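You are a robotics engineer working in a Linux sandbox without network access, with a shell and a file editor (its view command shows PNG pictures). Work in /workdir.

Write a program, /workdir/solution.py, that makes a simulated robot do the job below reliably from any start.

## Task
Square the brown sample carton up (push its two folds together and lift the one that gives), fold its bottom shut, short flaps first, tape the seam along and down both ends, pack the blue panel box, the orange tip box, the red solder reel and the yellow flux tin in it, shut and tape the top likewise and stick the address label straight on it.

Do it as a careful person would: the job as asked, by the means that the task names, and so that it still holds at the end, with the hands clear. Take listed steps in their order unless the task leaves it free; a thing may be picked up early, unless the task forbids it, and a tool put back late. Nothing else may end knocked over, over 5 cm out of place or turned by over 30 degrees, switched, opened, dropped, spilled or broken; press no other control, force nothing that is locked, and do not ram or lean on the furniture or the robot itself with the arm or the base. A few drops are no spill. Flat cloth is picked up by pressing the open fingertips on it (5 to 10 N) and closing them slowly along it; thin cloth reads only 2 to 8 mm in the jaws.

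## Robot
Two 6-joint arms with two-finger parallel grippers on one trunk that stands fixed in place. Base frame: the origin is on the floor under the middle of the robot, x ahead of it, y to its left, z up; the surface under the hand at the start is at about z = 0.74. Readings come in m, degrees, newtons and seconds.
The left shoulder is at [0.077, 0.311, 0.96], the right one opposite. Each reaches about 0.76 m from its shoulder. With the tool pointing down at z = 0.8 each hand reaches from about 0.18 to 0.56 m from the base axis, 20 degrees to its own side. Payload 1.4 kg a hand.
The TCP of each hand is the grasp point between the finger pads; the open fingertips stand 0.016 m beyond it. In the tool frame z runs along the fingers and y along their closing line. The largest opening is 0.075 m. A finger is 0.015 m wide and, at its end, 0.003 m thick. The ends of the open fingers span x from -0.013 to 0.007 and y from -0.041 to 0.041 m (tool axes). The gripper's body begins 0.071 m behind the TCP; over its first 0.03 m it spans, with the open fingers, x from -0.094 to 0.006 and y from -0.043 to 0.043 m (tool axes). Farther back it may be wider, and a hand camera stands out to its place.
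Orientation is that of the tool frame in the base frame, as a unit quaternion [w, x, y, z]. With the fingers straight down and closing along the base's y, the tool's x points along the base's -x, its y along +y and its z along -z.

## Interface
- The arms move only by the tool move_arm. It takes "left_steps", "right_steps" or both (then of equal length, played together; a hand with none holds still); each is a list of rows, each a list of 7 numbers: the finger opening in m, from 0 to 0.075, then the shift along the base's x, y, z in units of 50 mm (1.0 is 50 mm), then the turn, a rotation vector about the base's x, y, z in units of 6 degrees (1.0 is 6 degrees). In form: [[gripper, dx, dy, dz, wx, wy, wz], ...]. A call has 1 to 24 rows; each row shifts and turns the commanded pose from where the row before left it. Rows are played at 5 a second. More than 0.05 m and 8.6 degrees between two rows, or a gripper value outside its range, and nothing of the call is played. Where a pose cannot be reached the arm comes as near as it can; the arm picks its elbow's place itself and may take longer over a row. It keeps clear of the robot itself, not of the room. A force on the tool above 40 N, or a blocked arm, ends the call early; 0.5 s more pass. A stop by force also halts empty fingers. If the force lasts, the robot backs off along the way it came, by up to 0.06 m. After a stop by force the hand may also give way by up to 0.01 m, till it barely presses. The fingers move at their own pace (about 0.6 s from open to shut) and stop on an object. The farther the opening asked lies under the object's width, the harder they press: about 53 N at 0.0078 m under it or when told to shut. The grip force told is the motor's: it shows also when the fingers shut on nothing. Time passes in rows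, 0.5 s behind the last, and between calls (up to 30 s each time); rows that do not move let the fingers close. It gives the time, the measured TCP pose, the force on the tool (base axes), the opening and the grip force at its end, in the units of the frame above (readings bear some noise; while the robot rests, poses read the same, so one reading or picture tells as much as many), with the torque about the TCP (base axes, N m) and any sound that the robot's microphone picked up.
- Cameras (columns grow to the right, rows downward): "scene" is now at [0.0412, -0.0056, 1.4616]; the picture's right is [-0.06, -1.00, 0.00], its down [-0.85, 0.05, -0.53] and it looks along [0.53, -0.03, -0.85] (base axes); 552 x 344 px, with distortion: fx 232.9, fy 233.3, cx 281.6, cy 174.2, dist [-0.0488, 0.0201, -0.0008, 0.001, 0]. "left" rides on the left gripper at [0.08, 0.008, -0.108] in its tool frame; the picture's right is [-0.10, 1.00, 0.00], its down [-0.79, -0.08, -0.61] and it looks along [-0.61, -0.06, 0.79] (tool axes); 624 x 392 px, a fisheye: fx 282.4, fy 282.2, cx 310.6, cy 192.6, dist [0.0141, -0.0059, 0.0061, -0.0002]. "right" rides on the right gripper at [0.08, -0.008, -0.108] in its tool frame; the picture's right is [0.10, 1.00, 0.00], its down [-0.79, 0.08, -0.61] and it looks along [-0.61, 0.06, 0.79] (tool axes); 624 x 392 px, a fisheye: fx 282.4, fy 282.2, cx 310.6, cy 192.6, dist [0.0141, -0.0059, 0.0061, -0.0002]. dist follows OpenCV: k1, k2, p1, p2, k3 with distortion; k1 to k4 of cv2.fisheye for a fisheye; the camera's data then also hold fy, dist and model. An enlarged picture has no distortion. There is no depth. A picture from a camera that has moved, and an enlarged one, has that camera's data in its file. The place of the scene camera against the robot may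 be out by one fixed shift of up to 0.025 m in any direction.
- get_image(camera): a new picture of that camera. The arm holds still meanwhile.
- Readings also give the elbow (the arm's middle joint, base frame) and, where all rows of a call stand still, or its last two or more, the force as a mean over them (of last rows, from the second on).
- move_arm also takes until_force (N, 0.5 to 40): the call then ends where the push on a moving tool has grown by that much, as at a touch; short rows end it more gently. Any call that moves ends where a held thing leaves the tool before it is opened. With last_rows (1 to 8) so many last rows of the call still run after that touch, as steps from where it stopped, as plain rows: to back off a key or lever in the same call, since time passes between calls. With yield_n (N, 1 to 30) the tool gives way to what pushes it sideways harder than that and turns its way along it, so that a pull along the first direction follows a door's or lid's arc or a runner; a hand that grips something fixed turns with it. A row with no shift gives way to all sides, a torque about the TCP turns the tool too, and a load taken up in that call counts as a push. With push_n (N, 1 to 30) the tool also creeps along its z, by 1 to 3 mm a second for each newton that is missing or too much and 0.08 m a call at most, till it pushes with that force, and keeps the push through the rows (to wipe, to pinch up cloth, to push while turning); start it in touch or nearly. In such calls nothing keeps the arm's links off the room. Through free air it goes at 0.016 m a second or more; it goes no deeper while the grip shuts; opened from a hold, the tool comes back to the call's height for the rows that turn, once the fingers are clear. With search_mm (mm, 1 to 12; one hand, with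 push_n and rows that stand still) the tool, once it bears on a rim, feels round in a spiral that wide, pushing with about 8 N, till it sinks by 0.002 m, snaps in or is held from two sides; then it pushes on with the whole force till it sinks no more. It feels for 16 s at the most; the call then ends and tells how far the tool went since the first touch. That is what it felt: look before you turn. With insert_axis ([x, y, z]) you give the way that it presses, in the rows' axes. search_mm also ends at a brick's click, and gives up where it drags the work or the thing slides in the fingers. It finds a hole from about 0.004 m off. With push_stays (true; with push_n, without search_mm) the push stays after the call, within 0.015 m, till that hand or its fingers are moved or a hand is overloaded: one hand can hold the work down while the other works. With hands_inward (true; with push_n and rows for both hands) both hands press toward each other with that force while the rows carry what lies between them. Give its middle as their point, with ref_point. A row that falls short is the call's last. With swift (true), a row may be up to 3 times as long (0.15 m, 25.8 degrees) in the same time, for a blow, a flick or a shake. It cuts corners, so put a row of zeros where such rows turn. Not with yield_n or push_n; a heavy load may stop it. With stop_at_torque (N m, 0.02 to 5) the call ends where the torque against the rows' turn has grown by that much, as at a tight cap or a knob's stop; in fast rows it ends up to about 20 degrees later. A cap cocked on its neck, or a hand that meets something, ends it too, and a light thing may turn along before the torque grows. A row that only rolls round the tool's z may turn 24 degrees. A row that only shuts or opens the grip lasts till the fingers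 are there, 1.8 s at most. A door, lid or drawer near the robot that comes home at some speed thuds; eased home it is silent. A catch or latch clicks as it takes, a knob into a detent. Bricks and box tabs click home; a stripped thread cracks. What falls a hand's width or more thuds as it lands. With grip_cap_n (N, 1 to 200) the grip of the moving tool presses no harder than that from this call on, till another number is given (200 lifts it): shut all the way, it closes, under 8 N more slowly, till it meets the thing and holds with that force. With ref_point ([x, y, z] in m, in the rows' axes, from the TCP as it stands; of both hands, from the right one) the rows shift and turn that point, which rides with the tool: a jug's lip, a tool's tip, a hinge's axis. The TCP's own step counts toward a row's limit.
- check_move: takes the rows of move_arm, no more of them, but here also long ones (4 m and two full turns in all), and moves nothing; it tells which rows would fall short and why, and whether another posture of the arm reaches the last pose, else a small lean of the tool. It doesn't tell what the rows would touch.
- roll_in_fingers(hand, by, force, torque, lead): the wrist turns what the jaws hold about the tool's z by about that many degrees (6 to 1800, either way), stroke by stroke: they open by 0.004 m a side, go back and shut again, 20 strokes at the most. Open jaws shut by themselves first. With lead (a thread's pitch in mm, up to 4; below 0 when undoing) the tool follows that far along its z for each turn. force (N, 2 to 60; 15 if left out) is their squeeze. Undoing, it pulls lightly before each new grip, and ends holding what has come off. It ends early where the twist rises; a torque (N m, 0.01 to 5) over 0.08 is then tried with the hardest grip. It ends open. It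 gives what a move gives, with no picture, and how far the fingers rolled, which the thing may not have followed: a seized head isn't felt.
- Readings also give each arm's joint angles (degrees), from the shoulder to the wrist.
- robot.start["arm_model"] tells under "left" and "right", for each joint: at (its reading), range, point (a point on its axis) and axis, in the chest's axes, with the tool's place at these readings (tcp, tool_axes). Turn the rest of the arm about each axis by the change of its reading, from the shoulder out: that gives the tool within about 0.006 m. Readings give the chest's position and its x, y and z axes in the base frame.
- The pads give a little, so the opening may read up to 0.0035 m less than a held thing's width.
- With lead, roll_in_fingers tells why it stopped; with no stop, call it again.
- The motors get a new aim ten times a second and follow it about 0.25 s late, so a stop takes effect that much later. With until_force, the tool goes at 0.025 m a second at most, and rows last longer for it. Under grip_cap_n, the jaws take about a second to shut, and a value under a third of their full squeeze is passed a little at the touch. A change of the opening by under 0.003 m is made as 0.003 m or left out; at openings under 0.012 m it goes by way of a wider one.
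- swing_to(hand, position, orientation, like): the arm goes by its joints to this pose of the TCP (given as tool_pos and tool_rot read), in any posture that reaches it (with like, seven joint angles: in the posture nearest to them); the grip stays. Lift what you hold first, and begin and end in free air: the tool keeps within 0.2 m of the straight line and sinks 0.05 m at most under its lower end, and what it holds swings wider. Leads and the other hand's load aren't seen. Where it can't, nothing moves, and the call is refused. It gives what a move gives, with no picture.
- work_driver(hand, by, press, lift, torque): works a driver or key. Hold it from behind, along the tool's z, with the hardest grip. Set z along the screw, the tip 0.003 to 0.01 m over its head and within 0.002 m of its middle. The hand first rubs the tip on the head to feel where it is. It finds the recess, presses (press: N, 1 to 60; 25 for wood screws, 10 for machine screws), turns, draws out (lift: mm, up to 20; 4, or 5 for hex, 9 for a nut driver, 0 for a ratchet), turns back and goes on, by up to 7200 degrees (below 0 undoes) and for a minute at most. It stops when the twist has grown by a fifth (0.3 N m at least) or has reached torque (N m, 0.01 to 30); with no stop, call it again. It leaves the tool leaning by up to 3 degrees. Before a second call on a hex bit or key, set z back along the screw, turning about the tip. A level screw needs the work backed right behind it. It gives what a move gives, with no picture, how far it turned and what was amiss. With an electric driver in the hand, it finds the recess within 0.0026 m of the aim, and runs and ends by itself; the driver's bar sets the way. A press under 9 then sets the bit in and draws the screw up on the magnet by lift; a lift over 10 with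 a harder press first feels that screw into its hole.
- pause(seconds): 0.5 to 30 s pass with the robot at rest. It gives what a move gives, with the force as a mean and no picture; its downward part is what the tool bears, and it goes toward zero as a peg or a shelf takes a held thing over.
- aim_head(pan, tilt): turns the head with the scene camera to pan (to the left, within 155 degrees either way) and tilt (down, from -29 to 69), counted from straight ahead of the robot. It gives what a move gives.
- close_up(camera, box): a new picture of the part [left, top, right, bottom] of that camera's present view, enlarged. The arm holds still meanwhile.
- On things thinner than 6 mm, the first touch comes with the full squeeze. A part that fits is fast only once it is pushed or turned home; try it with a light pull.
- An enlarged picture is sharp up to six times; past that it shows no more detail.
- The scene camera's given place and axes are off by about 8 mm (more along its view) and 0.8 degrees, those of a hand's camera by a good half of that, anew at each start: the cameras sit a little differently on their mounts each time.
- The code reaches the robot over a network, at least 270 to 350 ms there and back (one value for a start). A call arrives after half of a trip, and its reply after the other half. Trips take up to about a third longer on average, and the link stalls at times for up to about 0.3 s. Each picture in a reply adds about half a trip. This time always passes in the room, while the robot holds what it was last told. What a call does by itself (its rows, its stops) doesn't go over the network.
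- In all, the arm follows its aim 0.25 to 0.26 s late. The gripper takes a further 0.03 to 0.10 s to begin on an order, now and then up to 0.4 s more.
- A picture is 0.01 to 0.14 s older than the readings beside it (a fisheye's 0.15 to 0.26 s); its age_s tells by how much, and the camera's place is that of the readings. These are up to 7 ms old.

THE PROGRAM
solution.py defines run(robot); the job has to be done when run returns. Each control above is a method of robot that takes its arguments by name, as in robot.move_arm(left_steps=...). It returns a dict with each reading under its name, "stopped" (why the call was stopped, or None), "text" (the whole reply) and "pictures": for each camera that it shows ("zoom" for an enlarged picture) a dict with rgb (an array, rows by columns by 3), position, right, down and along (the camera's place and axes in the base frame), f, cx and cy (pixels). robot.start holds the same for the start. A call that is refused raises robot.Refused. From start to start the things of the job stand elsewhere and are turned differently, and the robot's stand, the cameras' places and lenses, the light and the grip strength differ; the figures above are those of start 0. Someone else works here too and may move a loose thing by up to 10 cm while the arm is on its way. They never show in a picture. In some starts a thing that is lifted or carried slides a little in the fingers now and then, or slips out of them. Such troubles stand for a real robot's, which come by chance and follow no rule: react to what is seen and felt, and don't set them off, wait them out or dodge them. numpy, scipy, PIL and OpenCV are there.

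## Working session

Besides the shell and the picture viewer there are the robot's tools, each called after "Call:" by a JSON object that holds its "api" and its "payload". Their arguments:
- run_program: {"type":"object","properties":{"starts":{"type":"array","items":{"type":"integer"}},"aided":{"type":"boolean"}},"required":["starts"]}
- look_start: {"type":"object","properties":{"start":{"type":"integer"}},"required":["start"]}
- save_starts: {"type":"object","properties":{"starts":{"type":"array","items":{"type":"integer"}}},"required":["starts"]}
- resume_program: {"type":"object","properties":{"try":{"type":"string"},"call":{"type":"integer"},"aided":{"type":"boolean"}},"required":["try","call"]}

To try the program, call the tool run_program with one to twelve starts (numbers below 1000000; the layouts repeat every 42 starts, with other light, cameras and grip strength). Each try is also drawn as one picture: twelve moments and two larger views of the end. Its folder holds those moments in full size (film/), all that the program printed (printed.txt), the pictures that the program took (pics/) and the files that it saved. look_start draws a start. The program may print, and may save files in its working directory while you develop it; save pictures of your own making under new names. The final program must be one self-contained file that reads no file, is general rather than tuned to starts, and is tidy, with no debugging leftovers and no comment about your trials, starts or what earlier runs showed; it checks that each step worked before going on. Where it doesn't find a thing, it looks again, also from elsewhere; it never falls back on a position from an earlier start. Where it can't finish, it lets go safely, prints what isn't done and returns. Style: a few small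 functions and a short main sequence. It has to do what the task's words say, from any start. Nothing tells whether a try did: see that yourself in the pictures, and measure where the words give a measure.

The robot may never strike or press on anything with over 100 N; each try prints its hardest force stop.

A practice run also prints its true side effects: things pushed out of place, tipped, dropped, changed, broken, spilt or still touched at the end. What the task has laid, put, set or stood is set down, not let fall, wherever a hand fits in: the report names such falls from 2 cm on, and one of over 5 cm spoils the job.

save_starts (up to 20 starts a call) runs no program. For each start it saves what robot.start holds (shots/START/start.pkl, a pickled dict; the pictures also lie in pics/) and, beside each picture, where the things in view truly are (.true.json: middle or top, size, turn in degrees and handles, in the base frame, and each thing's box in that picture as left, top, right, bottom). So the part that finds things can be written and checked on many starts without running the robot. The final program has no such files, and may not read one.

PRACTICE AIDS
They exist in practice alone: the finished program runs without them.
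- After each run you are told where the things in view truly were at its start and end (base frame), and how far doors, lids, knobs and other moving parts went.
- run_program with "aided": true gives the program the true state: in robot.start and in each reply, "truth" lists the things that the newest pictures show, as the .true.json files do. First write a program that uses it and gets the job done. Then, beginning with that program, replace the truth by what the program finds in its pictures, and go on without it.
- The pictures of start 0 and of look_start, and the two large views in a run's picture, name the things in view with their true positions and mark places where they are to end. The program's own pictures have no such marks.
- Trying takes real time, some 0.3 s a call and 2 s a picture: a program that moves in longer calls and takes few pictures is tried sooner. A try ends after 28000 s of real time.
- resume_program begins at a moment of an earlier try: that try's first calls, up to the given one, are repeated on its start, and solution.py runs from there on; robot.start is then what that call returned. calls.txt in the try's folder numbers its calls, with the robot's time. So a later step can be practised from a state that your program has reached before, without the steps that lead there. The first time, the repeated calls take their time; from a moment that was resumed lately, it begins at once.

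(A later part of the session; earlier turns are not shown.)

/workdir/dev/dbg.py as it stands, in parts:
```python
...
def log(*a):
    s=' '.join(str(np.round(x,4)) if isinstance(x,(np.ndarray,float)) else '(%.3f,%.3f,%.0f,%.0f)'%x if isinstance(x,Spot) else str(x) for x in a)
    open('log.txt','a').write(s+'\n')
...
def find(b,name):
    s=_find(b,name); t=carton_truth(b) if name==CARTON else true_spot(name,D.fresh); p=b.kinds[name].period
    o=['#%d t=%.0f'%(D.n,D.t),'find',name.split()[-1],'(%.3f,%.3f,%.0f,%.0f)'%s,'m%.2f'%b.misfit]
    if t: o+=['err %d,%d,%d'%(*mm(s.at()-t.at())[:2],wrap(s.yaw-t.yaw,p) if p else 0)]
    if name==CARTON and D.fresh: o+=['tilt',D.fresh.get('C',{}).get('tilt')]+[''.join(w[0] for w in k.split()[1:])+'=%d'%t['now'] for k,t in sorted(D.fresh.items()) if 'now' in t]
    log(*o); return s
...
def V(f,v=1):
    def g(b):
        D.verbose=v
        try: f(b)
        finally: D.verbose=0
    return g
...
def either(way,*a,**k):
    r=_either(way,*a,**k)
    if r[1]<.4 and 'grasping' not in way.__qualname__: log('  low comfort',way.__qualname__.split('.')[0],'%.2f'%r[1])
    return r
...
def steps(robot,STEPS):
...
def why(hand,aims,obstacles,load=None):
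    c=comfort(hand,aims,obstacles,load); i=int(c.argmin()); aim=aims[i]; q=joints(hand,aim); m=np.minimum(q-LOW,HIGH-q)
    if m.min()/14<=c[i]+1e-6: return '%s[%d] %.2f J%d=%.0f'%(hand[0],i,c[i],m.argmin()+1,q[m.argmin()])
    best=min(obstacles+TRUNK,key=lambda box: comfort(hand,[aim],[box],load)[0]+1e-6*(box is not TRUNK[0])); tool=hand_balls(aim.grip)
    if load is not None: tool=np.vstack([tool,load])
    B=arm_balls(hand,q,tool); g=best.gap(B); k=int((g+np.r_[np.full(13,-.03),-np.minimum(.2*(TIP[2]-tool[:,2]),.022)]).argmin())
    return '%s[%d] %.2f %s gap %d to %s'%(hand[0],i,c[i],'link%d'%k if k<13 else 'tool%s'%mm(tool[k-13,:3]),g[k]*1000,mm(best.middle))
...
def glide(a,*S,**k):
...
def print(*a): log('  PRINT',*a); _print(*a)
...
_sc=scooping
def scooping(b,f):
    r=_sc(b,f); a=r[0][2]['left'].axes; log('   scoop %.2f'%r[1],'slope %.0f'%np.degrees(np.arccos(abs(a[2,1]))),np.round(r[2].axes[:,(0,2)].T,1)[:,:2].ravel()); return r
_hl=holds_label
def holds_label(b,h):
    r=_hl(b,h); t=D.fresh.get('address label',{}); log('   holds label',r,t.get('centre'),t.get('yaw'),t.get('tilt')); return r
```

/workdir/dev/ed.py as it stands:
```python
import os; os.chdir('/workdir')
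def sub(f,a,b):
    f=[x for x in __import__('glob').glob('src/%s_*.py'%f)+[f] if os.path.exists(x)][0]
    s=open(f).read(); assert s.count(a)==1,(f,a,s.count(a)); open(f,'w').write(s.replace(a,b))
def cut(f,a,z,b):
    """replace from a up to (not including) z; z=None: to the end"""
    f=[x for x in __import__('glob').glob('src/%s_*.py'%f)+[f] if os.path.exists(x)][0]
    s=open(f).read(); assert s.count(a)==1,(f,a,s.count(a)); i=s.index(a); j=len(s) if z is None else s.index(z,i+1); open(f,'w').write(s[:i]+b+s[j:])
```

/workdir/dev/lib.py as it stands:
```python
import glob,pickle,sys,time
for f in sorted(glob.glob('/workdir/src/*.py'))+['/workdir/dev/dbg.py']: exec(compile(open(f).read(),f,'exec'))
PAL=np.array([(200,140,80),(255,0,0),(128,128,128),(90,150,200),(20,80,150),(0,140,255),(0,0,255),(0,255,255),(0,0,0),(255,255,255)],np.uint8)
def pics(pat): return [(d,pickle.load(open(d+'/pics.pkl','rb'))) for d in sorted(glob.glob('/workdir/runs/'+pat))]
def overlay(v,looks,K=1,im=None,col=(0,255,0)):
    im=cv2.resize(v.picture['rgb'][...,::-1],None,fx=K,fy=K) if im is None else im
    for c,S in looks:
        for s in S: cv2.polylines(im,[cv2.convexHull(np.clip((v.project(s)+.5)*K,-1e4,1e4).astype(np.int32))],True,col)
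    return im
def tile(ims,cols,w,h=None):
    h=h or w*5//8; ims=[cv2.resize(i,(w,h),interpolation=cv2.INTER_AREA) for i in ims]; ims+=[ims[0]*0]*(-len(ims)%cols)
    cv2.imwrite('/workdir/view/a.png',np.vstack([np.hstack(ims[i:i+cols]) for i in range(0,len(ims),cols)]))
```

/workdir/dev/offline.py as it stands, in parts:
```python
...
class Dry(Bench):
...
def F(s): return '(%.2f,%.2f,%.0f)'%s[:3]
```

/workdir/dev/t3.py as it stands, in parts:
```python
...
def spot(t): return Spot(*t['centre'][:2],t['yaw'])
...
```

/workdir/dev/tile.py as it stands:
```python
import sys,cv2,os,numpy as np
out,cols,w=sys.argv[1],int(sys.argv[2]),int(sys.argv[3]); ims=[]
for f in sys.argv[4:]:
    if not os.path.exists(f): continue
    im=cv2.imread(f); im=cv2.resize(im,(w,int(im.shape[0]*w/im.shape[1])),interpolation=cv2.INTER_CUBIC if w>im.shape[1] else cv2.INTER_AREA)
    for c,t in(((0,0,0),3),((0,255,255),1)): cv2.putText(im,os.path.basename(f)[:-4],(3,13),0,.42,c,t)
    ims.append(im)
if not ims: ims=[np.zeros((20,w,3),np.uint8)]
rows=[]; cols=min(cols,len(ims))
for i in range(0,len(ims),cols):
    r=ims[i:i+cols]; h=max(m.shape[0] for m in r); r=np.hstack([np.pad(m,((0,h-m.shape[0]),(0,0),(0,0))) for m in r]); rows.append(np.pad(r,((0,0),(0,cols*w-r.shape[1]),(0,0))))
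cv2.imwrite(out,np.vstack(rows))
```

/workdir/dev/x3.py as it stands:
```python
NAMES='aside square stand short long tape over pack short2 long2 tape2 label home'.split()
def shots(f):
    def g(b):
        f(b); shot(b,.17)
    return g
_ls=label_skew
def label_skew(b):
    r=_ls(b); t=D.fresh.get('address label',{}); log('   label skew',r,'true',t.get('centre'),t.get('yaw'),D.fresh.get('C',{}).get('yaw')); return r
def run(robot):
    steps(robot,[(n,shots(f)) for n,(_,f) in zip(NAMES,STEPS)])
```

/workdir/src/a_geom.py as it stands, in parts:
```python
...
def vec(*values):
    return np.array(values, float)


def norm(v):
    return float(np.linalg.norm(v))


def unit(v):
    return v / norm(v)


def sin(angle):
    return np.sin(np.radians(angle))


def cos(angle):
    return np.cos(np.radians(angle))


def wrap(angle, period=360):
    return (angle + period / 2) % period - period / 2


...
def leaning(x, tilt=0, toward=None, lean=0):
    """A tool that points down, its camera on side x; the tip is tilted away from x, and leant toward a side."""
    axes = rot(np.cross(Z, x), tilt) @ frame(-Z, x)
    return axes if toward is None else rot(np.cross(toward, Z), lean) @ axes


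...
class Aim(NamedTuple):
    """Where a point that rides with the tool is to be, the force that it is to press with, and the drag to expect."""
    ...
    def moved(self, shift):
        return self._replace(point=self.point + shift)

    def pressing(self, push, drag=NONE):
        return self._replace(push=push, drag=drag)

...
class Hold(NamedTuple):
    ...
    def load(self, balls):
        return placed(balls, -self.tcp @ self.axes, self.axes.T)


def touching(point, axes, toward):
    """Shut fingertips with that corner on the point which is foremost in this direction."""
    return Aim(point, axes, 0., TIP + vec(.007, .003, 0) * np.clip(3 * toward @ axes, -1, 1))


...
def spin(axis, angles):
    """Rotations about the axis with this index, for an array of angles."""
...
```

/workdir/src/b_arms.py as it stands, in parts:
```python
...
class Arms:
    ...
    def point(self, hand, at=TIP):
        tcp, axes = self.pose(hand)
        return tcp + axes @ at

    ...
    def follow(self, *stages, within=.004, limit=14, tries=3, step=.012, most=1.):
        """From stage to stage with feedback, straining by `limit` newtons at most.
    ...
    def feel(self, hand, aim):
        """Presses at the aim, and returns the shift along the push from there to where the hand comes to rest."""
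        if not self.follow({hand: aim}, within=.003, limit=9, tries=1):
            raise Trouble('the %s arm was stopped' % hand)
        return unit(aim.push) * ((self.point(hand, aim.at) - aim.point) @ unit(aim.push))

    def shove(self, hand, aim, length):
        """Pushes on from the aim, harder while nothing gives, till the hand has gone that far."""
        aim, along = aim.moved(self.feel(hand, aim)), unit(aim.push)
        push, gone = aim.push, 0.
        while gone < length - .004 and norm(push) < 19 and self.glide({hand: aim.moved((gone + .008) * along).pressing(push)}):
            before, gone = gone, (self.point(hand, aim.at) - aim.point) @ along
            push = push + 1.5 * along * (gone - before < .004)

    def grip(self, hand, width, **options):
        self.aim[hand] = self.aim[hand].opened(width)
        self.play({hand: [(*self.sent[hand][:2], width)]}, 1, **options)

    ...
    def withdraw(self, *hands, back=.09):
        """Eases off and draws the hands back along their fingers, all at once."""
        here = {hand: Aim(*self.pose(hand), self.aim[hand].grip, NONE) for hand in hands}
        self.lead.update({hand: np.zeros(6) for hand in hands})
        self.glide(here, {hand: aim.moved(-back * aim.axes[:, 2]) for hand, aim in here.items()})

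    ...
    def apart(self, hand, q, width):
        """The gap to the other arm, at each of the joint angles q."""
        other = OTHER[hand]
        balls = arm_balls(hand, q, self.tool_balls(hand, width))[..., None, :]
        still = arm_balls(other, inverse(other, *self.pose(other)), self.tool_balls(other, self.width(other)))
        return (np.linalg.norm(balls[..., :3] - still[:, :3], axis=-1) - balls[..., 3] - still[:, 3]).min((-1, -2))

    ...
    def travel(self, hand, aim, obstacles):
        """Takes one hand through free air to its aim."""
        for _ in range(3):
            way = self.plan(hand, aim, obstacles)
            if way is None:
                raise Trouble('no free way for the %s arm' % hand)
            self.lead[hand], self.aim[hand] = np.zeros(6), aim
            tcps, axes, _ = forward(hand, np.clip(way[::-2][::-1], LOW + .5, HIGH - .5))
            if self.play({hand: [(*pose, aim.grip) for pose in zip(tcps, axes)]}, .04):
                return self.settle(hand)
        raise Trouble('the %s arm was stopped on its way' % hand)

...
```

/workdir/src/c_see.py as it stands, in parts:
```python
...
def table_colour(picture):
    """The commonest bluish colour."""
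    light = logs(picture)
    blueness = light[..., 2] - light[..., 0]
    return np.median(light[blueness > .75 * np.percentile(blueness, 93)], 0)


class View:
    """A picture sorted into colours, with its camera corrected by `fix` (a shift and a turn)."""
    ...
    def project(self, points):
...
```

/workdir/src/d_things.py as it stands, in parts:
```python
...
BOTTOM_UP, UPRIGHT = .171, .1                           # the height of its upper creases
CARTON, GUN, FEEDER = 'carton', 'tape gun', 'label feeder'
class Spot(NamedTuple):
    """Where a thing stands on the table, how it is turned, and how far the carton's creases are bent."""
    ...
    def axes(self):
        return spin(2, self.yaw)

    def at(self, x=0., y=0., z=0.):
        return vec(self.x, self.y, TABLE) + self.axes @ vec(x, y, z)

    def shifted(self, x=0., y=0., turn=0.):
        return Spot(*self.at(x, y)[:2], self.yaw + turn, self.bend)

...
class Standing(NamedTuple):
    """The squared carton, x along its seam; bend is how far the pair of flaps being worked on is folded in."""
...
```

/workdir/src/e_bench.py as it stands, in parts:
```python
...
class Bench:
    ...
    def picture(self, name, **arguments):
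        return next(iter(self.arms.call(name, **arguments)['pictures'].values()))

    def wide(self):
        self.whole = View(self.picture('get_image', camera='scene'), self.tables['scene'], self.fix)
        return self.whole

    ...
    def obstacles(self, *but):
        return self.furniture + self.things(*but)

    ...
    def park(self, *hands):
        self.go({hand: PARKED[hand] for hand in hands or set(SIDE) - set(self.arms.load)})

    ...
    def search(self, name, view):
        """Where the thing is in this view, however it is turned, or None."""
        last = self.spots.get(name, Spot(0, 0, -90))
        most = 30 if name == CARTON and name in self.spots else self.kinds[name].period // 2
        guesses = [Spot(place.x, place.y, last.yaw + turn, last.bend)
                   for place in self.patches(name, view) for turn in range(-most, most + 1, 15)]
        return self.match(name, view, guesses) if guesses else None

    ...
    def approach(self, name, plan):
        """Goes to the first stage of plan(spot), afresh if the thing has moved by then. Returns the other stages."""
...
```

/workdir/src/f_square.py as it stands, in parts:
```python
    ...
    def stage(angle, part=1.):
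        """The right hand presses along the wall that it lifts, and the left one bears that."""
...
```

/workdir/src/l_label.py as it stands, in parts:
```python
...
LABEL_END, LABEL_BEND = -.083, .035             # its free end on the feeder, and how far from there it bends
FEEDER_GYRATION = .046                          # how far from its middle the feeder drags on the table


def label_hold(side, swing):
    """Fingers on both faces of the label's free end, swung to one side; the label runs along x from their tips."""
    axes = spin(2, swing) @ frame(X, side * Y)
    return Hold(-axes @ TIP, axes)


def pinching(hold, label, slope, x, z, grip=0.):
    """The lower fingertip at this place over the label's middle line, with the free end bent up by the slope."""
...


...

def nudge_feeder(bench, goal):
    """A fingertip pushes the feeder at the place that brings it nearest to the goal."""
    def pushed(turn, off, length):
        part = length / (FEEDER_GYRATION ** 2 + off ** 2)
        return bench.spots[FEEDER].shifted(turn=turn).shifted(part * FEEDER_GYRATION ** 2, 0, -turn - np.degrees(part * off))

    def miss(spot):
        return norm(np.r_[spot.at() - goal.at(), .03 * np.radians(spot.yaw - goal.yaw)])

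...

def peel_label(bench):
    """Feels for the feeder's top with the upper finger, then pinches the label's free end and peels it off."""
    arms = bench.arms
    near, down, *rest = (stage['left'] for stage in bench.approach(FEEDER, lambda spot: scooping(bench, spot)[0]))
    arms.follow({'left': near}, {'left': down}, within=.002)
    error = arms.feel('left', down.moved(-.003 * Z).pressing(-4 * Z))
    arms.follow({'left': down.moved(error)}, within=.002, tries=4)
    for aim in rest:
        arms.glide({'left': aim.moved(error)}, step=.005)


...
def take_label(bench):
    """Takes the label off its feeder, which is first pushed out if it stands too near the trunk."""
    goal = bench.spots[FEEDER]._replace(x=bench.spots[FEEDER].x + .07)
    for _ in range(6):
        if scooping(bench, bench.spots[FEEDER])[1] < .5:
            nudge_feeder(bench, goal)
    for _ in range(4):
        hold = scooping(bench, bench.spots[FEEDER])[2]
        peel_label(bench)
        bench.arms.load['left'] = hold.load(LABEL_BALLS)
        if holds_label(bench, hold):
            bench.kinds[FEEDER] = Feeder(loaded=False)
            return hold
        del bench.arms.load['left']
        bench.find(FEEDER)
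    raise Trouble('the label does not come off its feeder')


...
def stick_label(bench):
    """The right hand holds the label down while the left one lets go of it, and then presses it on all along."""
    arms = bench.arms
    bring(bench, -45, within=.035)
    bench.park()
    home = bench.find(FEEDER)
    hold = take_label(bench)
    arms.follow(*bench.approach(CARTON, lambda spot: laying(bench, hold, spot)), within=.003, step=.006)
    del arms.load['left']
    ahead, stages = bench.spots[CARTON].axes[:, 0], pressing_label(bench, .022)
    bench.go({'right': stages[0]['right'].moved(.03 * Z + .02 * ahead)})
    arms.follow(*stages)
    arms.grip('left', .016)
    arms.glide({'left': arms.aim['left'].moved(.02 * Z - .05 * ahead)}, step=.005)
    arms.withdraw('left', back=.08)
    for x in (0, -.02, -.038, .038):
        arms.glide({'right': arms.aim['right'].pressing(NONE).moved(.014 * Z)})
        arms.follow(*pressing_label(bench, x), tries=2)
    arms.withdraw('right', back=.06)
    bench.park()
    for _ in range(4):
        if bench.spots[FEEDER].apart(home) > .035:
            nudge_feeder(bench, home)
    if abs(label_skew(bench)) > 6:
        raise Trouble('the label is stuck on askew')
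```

```bash
cd /workdir; dev/lg 116 - 120 | grep -v 'no match' | cut -c1-120; python3 dev/tile.py view/t.png 2 520 runs/116*/shot*.png
```

```text
runs/116_start8
#965 t=1860 find carton (0.410,-0.005,-24,95) m0.01 err -1,1,0 tilt 90 btf=89 ftf=89 ltf=89 lw=89 rtf=89
#973 t=1877 find carton (0.379,-0.010,-45,90) m0.01 err -1,1,0 tilt 90 btf=89 ftf=89 ltf=89 lw=89 rtf=89
#976 t=1885 find feeder (0.263,0.349,-87,0) m0.06 err -5,3,0
 scoop -1.88 slope 69 [-0.2 1. 1. 0.2]
 low comfort nudge_feeder -0.32
#986 t=1899 find feeder (0.263,0.350,-87,0) m0.06 err -5,4,0
#988 L [-1 -4 6] [0 1 2] w0
#989 L [-2 -1 1] [2 -1 -1] w0
#990 L [4 -3 2] [-10 -4 9] w0
#991 L [-9 -4 2] [-8 -2 4] w0
#992 L [-7 -4 2] [-8 -4 4] w0
#993 L [-7 -4 2] [-6 -2 4] w0
#994 L [-7 -4 2] [-14 -3 2] w0
#995 L [-7 -5 2] [-8 -2 4] w0
#996 L [-7 -5 2] [-15 -3 6] w0
#997 L [-8 -5 2] [-14 -3 3] w0
#998 L [-7 -5 2] [-13 -3 4] w0
#999 L [-7 -6 2] [-15 -3 3] w0
#1000 L [-7 -6 2] [-16 -4 4] w0
#1001 L [-3 -3 5] [-2 -1 -2] w0
#1004 t=1930 find feeder (0.268,0.347,-85,0) m0.06 err -4,3,0
 scoop -1.61 slope 69 [-0.5 0.9 0.9 0.5]
 low comfort nudge_feeder -0.47
#1006 t=1935 find feeder (0.267,0.347,-85,0) m0.05 err -5,3,0
 ! 1007 move_arm ["left hand out of reach: row 6 (row 6: the arm would meet the robot's body; short by 0.01 m and 0.0 de
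#1007 L [-2 -3 18] [-1 0 0] w0
#1008 L [26 13 5] [-2 0 0] w0
#1009 L [18 9 -2] [-4 2 0] w0
#1010 L [-2 1 -2] [0 1 0] w0
#1014 t=1948 find feeder (0.267,0.347,-85,0) m0.06 err -5,3,0
 scoop -1.59 slope 69 [-0.5 0.9 0.9 0.5]
 low comfort nudge_feeder -0.49
#1016 t=1953 find feeder (0.267,0.347,-85,0) m0.05 err -5,3,0
#1017 L [3 2 3] [0 0 2] w0
 ! 1018 move_arm ["left hand out of reach: row 1 (row 1: the arm would meet the robot's body; short by 0.003 m and 1.0 d
#1018 L [3 2 3] [0 0 1] w0
#1019 L [21 9 1] [0 1 0] w0
#1020 L [15 9 -2] [-4 2 3] w0
#1021 L [11 9 -4] [-6 2 1] w0
#1022 L [-5 0 -4] [1 0 -2] w0
#1026 t=1968 find feeder (0.267,0.348,-84,0) m0.06 err -5,4,0
 scoop -1.58 slope 69 [-0.5 0.9 0.9 0.5]
 low comfort nudge_feeder -0.52
#1028 t=1973 find feeder (0.267,0.347,-85,0) m0.05 err -5,3,0
#1029 L [3 2 4] [1 0 1] w0
 ! 1030 move_arm ["left hand out of reach: row 1 (row 1: the arm would meet the robot's body; short by 0.004 m and 0.0 d
#1030 L [3 2 4] [0 1 1] w0
#1031 L [21 11 -1] [1 1 0] w0
#1032 L [15 9 -3] [-4 2 0] w0
#1033 L [11 9 -5] [-6 4 2] w0
#1034 L [-4 -1 -4] [0 0 -1] w0
#1038 t=1988 find feeder (0.268,0.348,-84,0) m0.06 err -4,4,0
 scoop -1.58 slope 69 [-0.5 0.9 0.9 0.5]
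 low comfort nudge_feeder -0.50
#1040 t=1993 find feeder (0.268,0.348,-84,0) m0.06 err -4,4,0
#1041 L [2 1 3] [1 1 1] w0
#1042 L [2 1 3] [0 0 0] w0
#1043 L [2 1 3] [1 0 2] w0
#1044 L [23 12 4] [-1 0 1] w0
#1045 L [21 9 2] [-2 -2 1] w0
#1046 L [2 1 4] [0 0 -2] w0
#1049 t=2007 find feeder (0.267,0.347,-85,0) m0.06 err -5,3,0
 scoop -1.60 slope 69 [-0.5 0.9 0.9 0.5]
 low comfort nudge_feeder -0.49
#1051 t=2012 find feeder (0.267,0.347,-85,0) m0.06 err -5,3,0
#1052 L [4 2 7] [1 0 2] w0
#1053 L [2 0 2] [1 0 0] w0
#1054 L [24 13 3] [-2 -1 0] w0
#1055 L [23 9 2] [-4 0 0] w0
#1056 L [3 0 5] [0 0 -1] w0
#1059 t=2026 find feeder (0.268,0.347,-85,0) m0.07 err -4,3,0
 scoop -1.59 slope 69 [-0.5 0.9 0.9 0.5]
 scoop -1.59 slope 69 [-0.5 0.9 0.9 0.5]
#1071 t=2044 find feeder (0.267,0.347,-85,0) m0.06 err -5,3,0
 ! 1074 move_arm ["left hand out of reach: row 3 (row 3: the arm would meet the robot's body; short by 0.011 m and 0.0 d
 ! 1075 move_arm ["left hand out of reach: row 1 (row 1: the arm would meet the robot's body; short by 0.012 m and 0.0 d
 f(b); shot(b,.17)
 hold = take_label(bench)
 peel_label(bench)
 error = arms.feel('left', down.moved(-.003 * Z).pressing(-4 * Z))
<run_path>.Trouble: the left arm was stopped
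real 132 sim 2054 calls 1075
```

View /workdir/view/t.png

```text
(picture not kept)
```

```bash
cd /workdir; cat > /tmp/l1.py <<'E'
exec(open('/workdir/dev/offline.py').read())
for n in (8,12,15,16):
    B=Dry(n); f=B.spots[FEEDER]; B.spots={FEEDER:f,CARTON:Spot(.38,-.01,-45,90)}; B.kinds[CARTON]=Standing(UPRIGHT,'long')
    print(n,F(f),B.left)
    for s in (1,-1):
        for R in (.05,.08,.12):
            print('  ',s,R,' '.join('%d:%5.2f'%(a,_sc(B,f.shifted(s*R*sin(a),R*(1-cos(a)),s*a))[1]) for a in (0,20,30,40,50,60,75)))
E
python3 /tmp/l1.py
```

```text
8 (0.27,0.35,-88) 0.609
   1 0.05 0:-1.61 20:-0.31 30: 0.74 40: 0.85 50: 0.85 60: 0.68 75: 0.93
   1 0.08 0:-1.61 20:-0.20 30: 0.75 40: 0.85 50: 0.86 60: 0.80 75: 0.64
   1 0.12 0:-1.61 20:-0.05 30: 0.80 40: 0.85 50: 0.73 60: 0.26 75:-0.20
   -1 0.05 0:-1.61 20: 0.68 30: 0.91 40: 0.81 50: 0.54 60: 0.89 75: 0.88
   -1 0.08 0:-1.61 20: 0.91 30: 0.90 40: 0.42 50: 0.58 60: 0.33 75: 0.44
   -1 0.12 0:-1.61 20: 0.91 30: 0.42 40: 0.39 50: 0.24 60: 0.37 75:-0.73
12 (0.27,0.25,-80) 0.5589999999999999
   1 0.05 0:-1.17 20: 0.27 30: 0.76 40: 0.39 50: 0.24 60:-0.40 75:-0.45
   1 0.08 0:-1.17 20: 0.34 30: 0.69 40: 0.33 50:-0.48 60:-0.69 75:-3.23
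   1 0.12 0:-1.17 20: 0.59 30: 0.41 40:-0.25 50:-0.64 60:-3.23 75:-5.05
   -1 0.05 0:-1.17 20:-1.11 30:-0.32 40: 0.72 50: 0.91 60: 0.91 75: 0.63
   -1 0.08 0:-1.17 20:-1.11 30:-0.25 40: 0.76 50: 0.91 60: 0.84 75: 0.94
   -1 0.12 0:-1.17 20:-1.11 30:-0.16 40: 0.91 50: 0.44 60: 0.42 75: 0.16
15 (0.26,0.36,-92) 0.609
   1 0.05 0:-1.43 20:-0.94 30: 0.05 40: 0.70 50: 0.85 60: 0.82 75: 0.79
   1 0.08 0:-1.43 20:-0.86 30: 0.23 40: 0.85 50: 0.85 60: 0.68 75: 0.43
   1 0.12 0:-1.43 20:-0.76 30: 0.48 40: 0.85 50: 0.79 60: 0.37 75: 0.25
   -1 0.05 0:-1.43 20: 0.91 30: 0.91 40: 0.52 50: 0.64 60: 0.62 75: 0.82
   -1 0.08 0:-1.43 20: 0.91 30: 0.47 40: 0.47 50: 0.21 60: 0.33 75: 0.07
   -1 0.12 0:-1.43 20: 0.75 30: 0.42 40:-0.02 50: 0.00 60:-0.06 75:-1.04
16 (0.31,0.33,-92) 0.609
   1 0.05 0: 0.74 20: 0.91 30: 0.91 40: 0.91 50: 0.91 60: 0.67 75: 0.93
   1 0.08 0: 0.74 20: 0.91 30: 0.91 40: 0.91 50: 0.88 60: 0.88 75: 0.44
   1 0.12 0: 0.74 20: 0.91 30: 0.91 40: 0.94 50: 0.88 60: 0.48 75:-1.07
   -1 0.05 0: 0.74 20: 0.94 30: 0.94 40: 0.94 50: 0.95 60: 0.97 75: 0.91
   -1 0.08 0: 0.74 20: 0.94 30: 0.94 40: 0.94 50: 0.94 60: 0.90 75: 0.86
   -1 0.12 0: 0.74 20: 0.94 30: 0.94 40: 0.94 50: 0.88 60: 0.82 75: 0.02
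```

```bash
cd /workdir; python3 - <<'E'
exec(open('/workdir/dev/ed.py').read())
sub('l','FEEDER_GYRATION = .046                          # how far from its middle the feeder drags on the table\n','')
cut('l','def nudge_feeder','def peel_label','''def veered(feeder, angle):
    """Where the feeder gets to as a push on the front of one side turns it by this angle."""
    return feeder.shifted(.055 * sin(angle), .055 * (1 - cos(angle)), angle)


def veer_feeder(bench, angle):
    def plan(spot):
        def way(hand, lean, turn):
            inward = np.sign(angle) * spot.axes[:, 0]
            aim = touching(spot.at(*place), leaning(spin(2, turn) @ inward, 0, inward, lean), inward)
            return [aim.moved(.06 * Z - .02 * inward), aim.moved(-.014 * inward), aim.pressing(4 * inward),
                    aim._replace(point=veered(spot, angle).at(*place))]
        return either(way, bench.obstacles(FEEDER), (20, 10, 0), (0, 20, -20, 45, -45), hands=['left'])[0]

    arms, place = bench.arms, vec(-.06 * np.sign(angle), -.03, .04)
    near, touch, end = (stage['left'] for stage in bench.approach(FEEDER, plan))
    arms.follow({'left': near}, within=.003)
    arms.shove('left', touch, end.point - touch.point)
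    arms.withdraw('left')
    bench.spots[FEEDER] = veered(bench.spots[FEEDER], angle)
    bench.park()
    bench.find(FEEDER)


''')
cut('l','    """Takes the label off its feeder, which','    for _ in range(4):\n        hold','''    """Takes the label off its feeder, which is first turned aside if it stands too near the trunk."""
    for _ in range(3):
        angle = max((0, 15, -15, 25, -25, 35, -35, 45, -45),
                    key=lambda angle: min(scooping(bench, veered(bench.spots[FEEDER], angle))[1], .6) - abs(angle) / 200)
        if angle == 0:
            break
        veer_feeder(bench, angle)
''')
cut('l','    for _ in range(4):\n        if bench.spots[FEEDER].apart(home)','    if abs(label_skew','''    for _ in range(3):
        if abs(angle := wrap(home.yaw - bench.spots[FEEDER].yaw)) > 12:
            veer_feeder(bench, np.clip(angle, -45, 45))
''')
cut('b','    def shove(','    def grip(self, hand','''    def shove(self, hand, aim, shift):
        """Pushes on from the aim, harder while nothing gives, till the hand has made this shift."""
        aim, along = aim.moved(self.feel(hand, aim)), unit(shift)
        push, gone = aim.push, 0.
        while gone < norm(shift) - .004 and norm(push) < 19:
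            if not self.glide({hand: aim.moved((gone + .008) * along).pressing(push)}):
                break
            before, gone = gone, (self.point(hand, aim.at) - aim.point) @ along
            push = push + 1.5 * unit(push) * (gone - before < .004)

''')
sub('dev/dbg.py','''def scooping(b,f):
    r=_sc(b,f);''','''def scooping(b,f):
    r=_sc(b,f)
    if f is not b.spots[FEEDER]: return r
    pass;''')
E
cat > dev/y1.py <<'E'
_nf=veer_feeder
def veer_feeder(b,g): log('veer',g); V(lambda b:_nf(b,g))(b)
E
dev/res "110_start0:tape2 110_start6:tape2 110_start7:tape2 110_start8:tape2" dev/x3.py dev/y1.py
```

```text
runs/110_start0 tape2 call 920
runs/110_start6 tape2 call 868
runs/110_start7 tape2 call 882
runs/110_start8 tape2 call 962
21:28:49
```

Call:
{"api": "resume_program", "payload": {"try": "110_start8", "call": 962, "aided": true}}

```text
start 8: the program ran to its end; ended at 1930 s after 46 calls; force stops 0; side effects: none; picture: runs/117_start8/film.png
truly, at the start (base frame, m): blue panel box middle [0.54, 0.332, 0.759], turned -57.0 degrees; brown sample carton inside top [0.267, 0.156, 0.818], turned -106.0 degrees; orange tip box middle [0.258, -0.423, 0.752], turned -114.0 degrees; red solder reel middle [0.389, 0.353, 0.756], turned -101.0 degrees; yellow flux tin middle [0.466, -0.479, 0.755], turned 55.0 degrees; address label middle [0.235, 0.345, 0.815], turned -88.0 degrees; brown sample carton left wall middle [0.317, 0.178, 0.748], turned to 2.0 degrees (shut 90.0, open 0.0); red tape gun middle [0.319, -0.256, 0.769], turned 10.0 degrees; label feeder middle [0.268, 0.346, 0.777], turned -88.0 degrees; brown sample carton left bottom flap middle [0.237, 0.201, 0.748], turned to 0.0 degrees (shut 90.0, open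 0.0); brown sample carton left top flap middle [0.396, 0.156, 0.748], turned to 0.0 degrees (shut 90.0, open 0.0); brown sample carton front bottom flap middle [0.224, 0.168, 0.742], turned to 0.0 degrees (shut 90.0, open 0.0); brown sample carton front top flap middle [0.39, 0.121, 0.742], turned to 0.0 degrees (shut 90.0, open 0.0); brown sample carton back wall middle [0.266, 0.0, 0.751], turned to 178.0 degrees (shut 90.0, open 0.0); brown sample carton back bottom flap middle [0.183, 0.024, 0.751], turned to 0.0 degrees (shut 90.0, open 0.0); brown sample carton back top flap middle [0.349, -0.023, 0.751], turned to 0.0 degrees (shut 90.0, open 0.0)
truly, at the end (base frame, m): brown sample carton middle [0.435, 0.043, 0.79], turned -45.0 degrees; address label middle [0.231, 0.382, 0.815], turned -103.0 degrees; label feeder middle [0.263, 0.375, 0.777], turned -103.0 degrees; red tape gun middle [0.385, -0.366, 0.769], turned 64.0 degrees; brown sample carton left wall middle [0.302, 0.069, 0.79], turned to 89.9 degrees (shut 90.0, open 0.0); brown sample carton left top flap middle [0.329, 0.042, 0.834], turned to 89.7 degrees (shut 90.0, open 0.0); brown sample carton back wall middle [0.326, -0.065, 0.79], turned to 90.1 degrees (shut 90.0, open 0.0); brown sample carton back top flap middle [0.353, -0.038, 0.838], turned to 89.7 degrees (shut 90.0, open 0.0); brown sample carton right top flap middle [0.432, -0.063, 0.834], turned to 89.7 degrees (shut 90.0, open 0.0); brown sample carton right wall middle [0.459, -0.091, 0.79], turned to 89.9 degrees (shut 90.0, open 0.0)
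truly, parts that move: brown sample carton left wall turns from 90 (shut) to 0 (open) degrees: 2 at the start, 2 to 89.9 on the way, 89.9 at the end; brown sample carton left bottom flap turns from 90 (shut) to 0 (open) degrees: 0 at the start, 0 to 0 on the way, 0 at the end; brown sample carton left top flap turns from 90 (shut) to 0 (open) degrees: 0 at the start, 0 to 89.7 on the way, 89.7 at the end; brown sample carton front bottom flap turns from 90 (shut) to 0 (open) degrees: 0 at the start, 0 to 0 on the way, 0 at the end; brown sample carton front top flap turns from 90 (shut) to 0 (open) degrees: 0 at the start, 0 to 89.9 on the way, 89.8 at the end; brown sample carton back wall turns from 90 (shut) to 0 (open) degrees: 178 at the start, 90.1 to 178 on the way, 90.1 at the end; brown sample carton back bottom flap turns from 90 (shut) to 0 (open) degrees: 0 at the start, 0 to 0 on the way, 0 at the end; brown sample carton back top flap turns from 90 (shut) to 0 (open) degrees: 0 at the start, 0 to 89.7 on the way, 89.7 at the end
```

```bash
cd /workdir; dev/lg 117 - 120 | grep -v 'no match' | cut -c1-120
```

```text
runs/117_start8
#965 t=1860 find carton (0.410,-0.005,-24,95) m0.01 err -1,1,0 tilt 90 btf=89 ftf=89 ltf=89 lw=89 rtf=89
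#973 t=1876 find carton (0.379,-0.010,-45,86) m0.01 err -1,1,0 tilt 90 btf=89 ftf=89 ltf=89 lw=89 rtf=89
#976 t=1885 find feeder (0.263,0.349,-87,0) m0.06 err -5,3,0
veer -25
#987 t=1897 find feeder (0.263,0.349,-87,0) m0.06 err -5,3,0
#989 L [-3 -6 5] [0 0 2] w0
#990 L [-1 -1 1] [0 -1 0] w0
#991 L [0 5 4] [0 -5 0] w0
#992 L [5 -7 -2] [2 -6 0] w0
#993 L [4 -6 -2] [1 -7 0] w0
#994 L [5 -6 -2] [0 -9 1] w0
#995 L [5 -6 -1] [1 -9 1] w0
#996 L [5 -6 -1] [1 -12 -1] w0
#997 L [5 -5 -1] [1 -14 -1] w0
#998 L [3 -3 0] [2 -12 -2] w0
#999 L [-4 5 3] [0 -10 3] w0
#1000 L [-15 15 6] [-1 -10 -1] w0
#1001 L [-4 -2 4] [0 0 -1] w0
#1004 t=1922 find feeder (0.258,0.378,-103,0) m0.06 err -5,3,0
 scoop 0.65 slope 62 [-0.5 -0.9 0.9 -0.5]
 scoop 0.65 slope 62 [-0.5 -0.9 0.9 -0.5]
#1006 t=1927 find feeder (0.258,0.378,-103,0) m0.05 err -5,3,0
 ! 1007 move_arm ["left hand out of reach: row 1 (row 1: the arm would meet the robot's body; short by 0.004 m and 0.0 d
 ! 1008 move_arm ["left hand out of reach: row 1 (row 1: the arm would meet the robot's body; short by 0.009 m and 0.0 d
 f(b); shot(b,.17)
 hold = take_label(bench)
 peel_label(bench)
 error = arms.feel('left', down.moved(-.003 * Z).pressing(-4 * Z))
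<run_path>.Trouble: the left arm was stopped
real 62 sim 1930 calls 1008
```

```bash
cd /workdir; cat > dev/y1.py <<'E'
import re
def t(b):
    a=b.arms; b.spots.pop(FEEDER)
    for y in (.2,.35,.42,.46,.5,.54):
      o=[]
      for z in (.8,.86):
        aim=Aim(vec(.34,y,.93),leaning(-Y)); a.travel('left',aim,b.furniture[:1])
        r=a.robot.check_move(left_steps=[[0,-1.8,0,0,0,0,0],[0,0,0,(z-.93)/.05,0,0,0]]+[[0,-.12,0,0,0,0,0]]*22); m=re.search(r'row (\d+): ([^;]*); short by ([\d.]+)',r['text'])
        o+=[z,m and '%.3f %s'%(.25-(int(m[1])-2)*.006+float(m[3]),m[2][-12:])]
      log(y,*o)
    v=b.wide(); cv2.imwrite('w.png',v.picture['rgb'][...,::-1])
def run(robot):
    steps(robot,[('tape2',0),('t',t)])
E
dev/res "110_start8:tape2" dev/y1.py
```

```text
runs/110_start8 tape2 call 962
21:31:08
```

Call:
{"api": "resume_program", "payload": {"try": "110_start8", "call": 962}}

```text
start 8: the program ran to its end; ended at 1875 s after 25 calls; force stops 0; side effects: none; picture: runs/118_start8/film.png
truly, at the start (base frame, m): blue panel box middle [0.54, 0.332, 0.759], turned -57.0 degrees; brown sample carton inside top [0.267, 0.156, 0.818], turned -106.0 degrees; orange tip box middle [0.258, -0.423, 0.752], turned -114.0 degrees; red solder reel middle [0.389, 0.353, 0.756], turned -101.0 degrees; yellow flux tin middle [0.466, -0.479, 0.755], turned 55.0 degrees; address label middle [0.235, 0.345, 0.815], turned -88.0 degrees; brown sample carton left wall middle [0.317, 0.178, 0.748], turned to 2.0 degrees (shut 90.0, open 0.0); red tape gun middle [0.319, -0.256, 0.769], turned 10.0 degrees; label feeder middle [0.268, 0.346, 0.777], turned -88.0 degrees; brown sample carton left bottom flap middle [0.237, 0.201, 0.748], turned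 to 0.0 degrees (shut 90.0, open 0.0); brown sample carton left top flap middle [0.396, 0.156, 0.748], turned to 0.0 degrees (shut 90.0, open 0.0); brown sample carton front bottom flap middle [0.224, 0.168, 0.742], turned to 0.0 degrees (shut 90.0, open 0.0); brown sample carton front top flap middle [0.39, 0.121, 0.742], turned to 0.0 degrees (shut 90.0, open 0.0); brown sample carton back wall middle [0.266, 0.0, 0.751], turned to 178.0 degrees (shut 90.0, open 0.0); brown sample carton back bottom flap middle [0.183, 0.024, 0.751], turned to 0.0 degrees (shut 90.0, open 0.0); brown sample carton back top flap middle [0.349, -0.023, 0.751], turned to 0.0 degrees (shut 90.0, open 0.0)
truly, at the end (base frame, m): brown sample carton middle [0.442, 0.065, 0.79], turned -24.0 degrees; address label middle [0.235, 0.345, 0.815], turned -88.0 degrees; label feeder middle [0.268, 0.346, 0.777], turned -88.0 degrees; red tape gun middle [0.385, -0.366, 0.769], turned 64.0 degrees; brown sample carton back wall middle [0.38, -0.076, 0.79], turned to 90.1 degrees (shut 90.0, open 0.0); brown sample carton back top flap middle [0.395, -0.041, 0.838], turned to 89.7 degrees (shut 90.0, open 0.0)
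truly, parts that move: brown sample carton left wall turns from 90 (shut) to 0 (open) degrees: 2 at the start, 2 to 89.9 on the way, 89.9 at the end; brown sample carton left bottom flap turns from 90 (shut) to 0 (open) degrees: 0 at the start, 0 to 0 on the way, 0 at the end; brown sample carton left top flap turns from 90 (shut) to 0 (open) degrees: 0 at the start, 0 to 89.7 on the way, 89.7 at the end; brown sample carton front bottom flap turns from 90 (shut) to 0 (open) degrees: 0 at the start, 0 to 0 on the way, 0 at the end; brown sample carton front top flap turns from 90 (shut) to 0 (open) degrees: 0 at the start, 0 to 89.9 on the way, 89.9 at the end; brown sample carton back wall turns from 90 (shut) to 0 (open) degrees: 178 at the start, 90.1 to 178 on the way, 90.1 at the end; brown sample carton back bottom flap turns from 90 (shut) to 0 (open) degrees: 0 at the start, 0 to 0 on the way, 0 at the end; brown sample carton back top flap turns from 90 (shut) to 0 (open) degrees: 0 at the start, 0 to 89.7 on the way, 89.7 at the end
```

```bash
cd /workdir; dev/lg 118 - 120 | cut -c1-120; cat > /tmp/c.py <<'E'
exec(open('/workdir/dev/lib.py').read())
d=pickle.load(open('/workdir/shots/8/start.pkl','rb')); p=d['pictures']['scene']; v=View(p,table_colour(p))
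im=cv2.resize(p['rgb'][...,::-1],None,fx=2,fy=2)
for z,c in ((.905,(0,255,0)),):
  for y in np.arange(-.6,.61,.1):
    for x in (.135,.155):
      cv2.circle(im,tuple(int(q) for q in (v.project(vec(x,y,z))+.5)*2),2,c,-1)
cv2.imwrite('/workdir/view/t.png',im[300:])
E
python3 /tmp/c.py
```

```text
runs/118_start8
0.2 0.8 0.183 robot's body 0.86 0.173 he shoulder)
0.35 0.8 0.183 robot's body 0.86 0.157 robot's body
0.42 0.8 0.183 robot's body 0.86 0.128 robot's body
0.46 0.8 None 0.86 None
0.5 0.8 None 0.86 None
 ! 973 move_arm ['the left forearm leant on something, up to 14 N']
 ! 974 move_arm ['the left forearm leant on something, up to 12 N']
0.54 0.8 None 0.86 None
== t call 975 t=1874
real 15 sim 1874 calls 975
```

View /workdir/view/t.png

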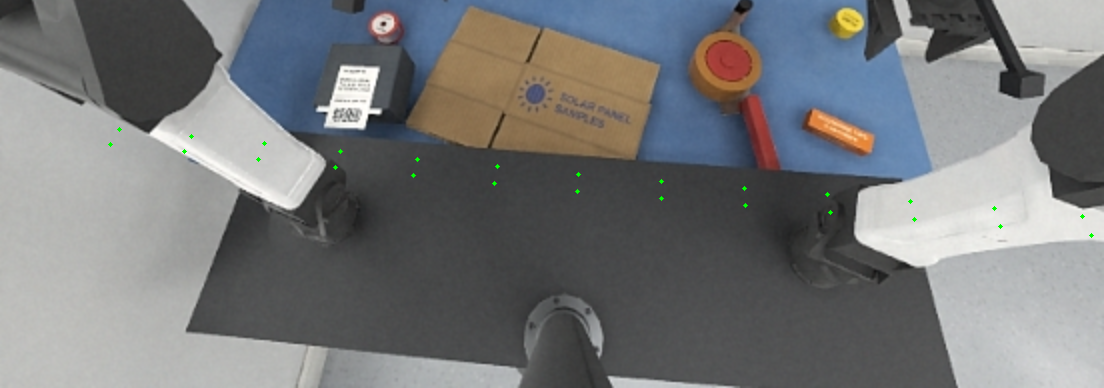

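```bash
cd /workdir; cat > dev/y1.py <<'E'
import re
def t(b):
    a=b.arms; b.spots.pop(FEEDER); b.spots.pop(CARTON)
    for y,yaw,slope,side,swing in ((.35,0,62,-1,0),(.35,0,69,-1,0),(.35,0,62,-1,-28),(.39,-13,62,-1,-28),(.39,-13,69,-1,-14),(.39,-30,69,-1,0),(.3,35,69,-1,0),(.3,35,62,1,14),(.25,0,69,1,28),(.25,0,69,1,0),(.2,35,69,1,0)):
        h=label_hold(side,swing); o=[]
        a.travel('left',pinching(h,Spot(.27,y,yaw),slope,0,.125,.075)['left'],b.furniture[:1])
        for z in (.125,.081,.05):
            r=a.robot.check_move(left_steps=[[.075,0,0,(z-.125)/.05,0,0,0]]+[[.075,-.12,0,0,0,0,0]]*23); m=re.search(r'row (\d+): ([^;]*); short by ([\d.]+)',r['text'])
            if not m: o+=['none']; continue
            x=.27-(int(m[1])-1)*.006+float(m[3]); aim=pinching(h,Spot(x,y,yaw),slope,0,z,.075)['left']
            o+=['| %.3f %s'%(x,m[2][-6:]),why('left',[aim],[]).replace('l[0]','').replace('to [  0   0 800]','')]
        log(y,yaw,slope,side,swing,*o)
def run(robot):
    steps(robot,[('survey',0),('t',t)])
E
dev/res "110_start0:survey" dev/y1.py
```

```text
runs/110_start0 survey call 32
21:32:56
```

Call:
{"api": "resume_program", "payload": {"try": "110_start0", "call": 32}}

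```text
start 0: the program ran to its end; ended at 92 s after 45 calls; force stops 0; side effects: none; picture: runs/119_start0/film.png
truly, at the start (base frame, m): brown sample carton middle [0.383, 0.045, 0.742], turned -84.0 degrees; blue panel box middle [0.605, 0.133, 0.759], turned -42.0 degrees; brown sample carton inside top [0.341, 0.041, 0.818], turned -84.0 degrees; orange tip box middle [0.675, -0.425, 0.752], turned 100.0 degrees; red solder reel middle [0.546, 0.259, 0.756], turned 84.0 degrees; yellow flux tin middle [0.498, -0.507, 0.755], turned 174.0 degrees; address label middle [0.324, 0.3, 0.815], turned -103.0 degrees; label feeder middle [0.356, 0.293, 0.777], turned -103.0 degrees; red tape gun middle [0.419, -0.306, 0.769], turned 10.0 degrees; brown sample carton right bottom flap middle [0.32, -0.148, 0.744], turned to -0.0 degrees (shut 90.0, open 0.0); brown sample carton back bottom flap middle [0.313, -0.113, 0.751], turned to 0.0 degrees (shut 90.0, open 0.0); brown sample carton right wall middle [0.402, -0.139, 0.744], turned to 2.0 degrees (shut 90.0, open 0.0)
truly, at the end (base frame, m): brown sample carton middle [0.383, 0.045, 0.742], turned -84.0 degrees; blue panel box middle [0.605, 0.133, 0.759], turned -42.0 degrees; brown sample carton inside top [0.341, 0.041, 0.818], turned -84.0 degrees; orange tip box middle [0.675, -0.425, 0.752], turned 100.0 degrees; red solder reel middle [0.546, 0.259, 0.756], turned 84.0 degrees; yellow flux tin middle [0.498, -0.507, 0.755], turned 174.0 degrees; address label middle [0.324, 0.3, 0.815], turned -103.0 degrees; label feeder middle [0.356, 0.293, 0.777], turned -103.0 degrees; brown sample carton left bottom flap middle [0.297, 0.071, 0.748], turned to 0.0 degrees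 (shut 90.0, open 0.0); brown sample carton left wall middle [0.379, 0.08, 0.748], turned to 2.0 degrees (shut 90.0, open 0.0); brown sample carton front bottom flap middle [0.297, 0.036, 0.742], turned to 0.0 degrees (shut 90.0, open 0.0); brown sample carton left top flap middle [0.461, 0.088, 0.748], turned to 0.0 degrees (shut 90.0, open 0.0); brown sample carton front top flap middle [0.469, 0.054, 0.742], turned to 0.0 degrees (shut 90.0, open 0.0); red tape gun middle [0.419, -0.306, 0.769], turned 10.0 degrees; brown sample carton back bottom flap middle [0.313, -0.113, 0.751], turned to 0.0 degrees (shut 90.0, open 0.0); brown sample carton right bottom flap middle [0.32, -0.148, 0.744], turned to -0.0 degrees (shut 90.0, open 0.0)
truly, parts that move: brown sample carton right bottom flap turns from 90 (shut) to 0 (open) degrees: -0 at the start, -0 to -0 on the way, -0 at the end; brown sample carton back bottom flap turns from 90 (shut) to 0 (open) degrees: 0 at the start, 0 to 0 on the way, 0 at the end; brown sample carton right wall turns from 90 (shut) to 0 (open) degrees: 2 at the start, 2 to 2 on the way, 2 at the end; brown sample carton back wall turns from 90 (shut) to 0 (open) degrees: 178 at the start, 178 to 178 on the way, 178 at the end; brown sample carton left bottom flap turns from 90 (shut) to 0 (open) degrees: 0 at the start, 0 to 0 on the way, 0 at the end; brown sample carton left wall turns from 90 (shut) to 0 (open) degrees: 2 at the start, 2 to 2 on the way, 2 at the end; brown sample carton front bottom flap turns from 90 (shut) to 0 (open) degrees: 0 at the start, 0 to 0 on the way, 0 at the end; brown sample carton left top flap turns from 90 (shut) to 0 (open) degrees: 0 at the start, 0 to 0 on the way, 0 at the end
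```

```bash
cd /workdir; cat runs/119*/log.txt | sed -E 's/ +/ /g' | cut -c1-220
```

```text
0.35 0 62 -1 0 | 0.162 s body -1.39 tool[ -1 45 -24] gap -16 | 0.204 s body -0.37 tool[ -5 50 -60] gap -11 | 0.227 s body 0.46 tool[ -44 0 -110] gap 8 
0.35 0 69 -1 0 | 0.162 s body -1.10 tool[ -1 45 -24] gap -13 | 0.195 s body -0.44 tool[ -5 50 -60] gap -12 | 0.218 s body 0.74 tool[ -44 0 -110] gap 15 
0.35 0 62 -1 -28 | 0.168 s body -1.17 tool[ -1 45 -24] gap -17 | 0.210 s body 0.21 tool[ -5 50 -60] gap 0 | 0.223 s body 0.89 tool[ -5 50 -60] gap 13 
0.39 -13 62 -1 -28 none | 0.198 s body 1.00 tool[ -2 47 -36] gap 20 | 0.209 s body 1.00 tool[ 91 0 -122] gap 28 
0.39 -13 69 -1 -14 | 0.150 s body -1.71 tool[ 2 41 1] gap -11 | 0.192 s body 0.66 tool[ -5 50 -60] gap 8 | 0.212 s body 1.00 tool[ -5 50 -60] gap 19 
0.39 -30 69 -1 0 | 0.186 s body 0.38 tool[ -2 47 -36] gap 1 | 0.198 s body 0.47 tool[ -5 50 -60] gap 5 | 0.211 s body 0.43 tool[ 91 0 -122] gap 7 
0.3 35 69 -1 0 | 0.198 s body -0.23 tool[-55 47 -36] gap -4 | 0.216 s body -1.36 tool[-80 50 -60] gap -30 | 0.258 s body 0.13 J6=116
0.3 35 62 1 14 | 0.172 s body -0.43 tool[ -2 -47 -36] gap -10 | 0.192 s body 0.21 tool[ -5 -50 -60] gap 0 | 0.205 s body 0.89 tool[ -5 -50 -60] gap 13 
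0.25 0 69 1 28 none | 0.204 s body 0.24 tool[ -5 -50 -60] gap 0 | 0.213 s body 0.29 link11 gap 5 
0.25 0 69 1 0 | 0.153 s body -1.99 tool[ 1 -43 -11] gap -22 | 0.195 s body -0.44 tool[ -5 -50 -60] gap -12 | 0.218 s body 0.74 tool[ -44 0 -110] gap 15 
0.2 35 69 1 0 | 0.180 s body 0.04 tool[ -2 -47 -36] gap -3 | 0.192 s body -0.07 tool[ -5 -50 -60] gap -5 | 0.210 s body 0.43 tool[ 91 0 -122] gap 7 
== t call 44 t=91
real 33 sim 91 calls 44
```

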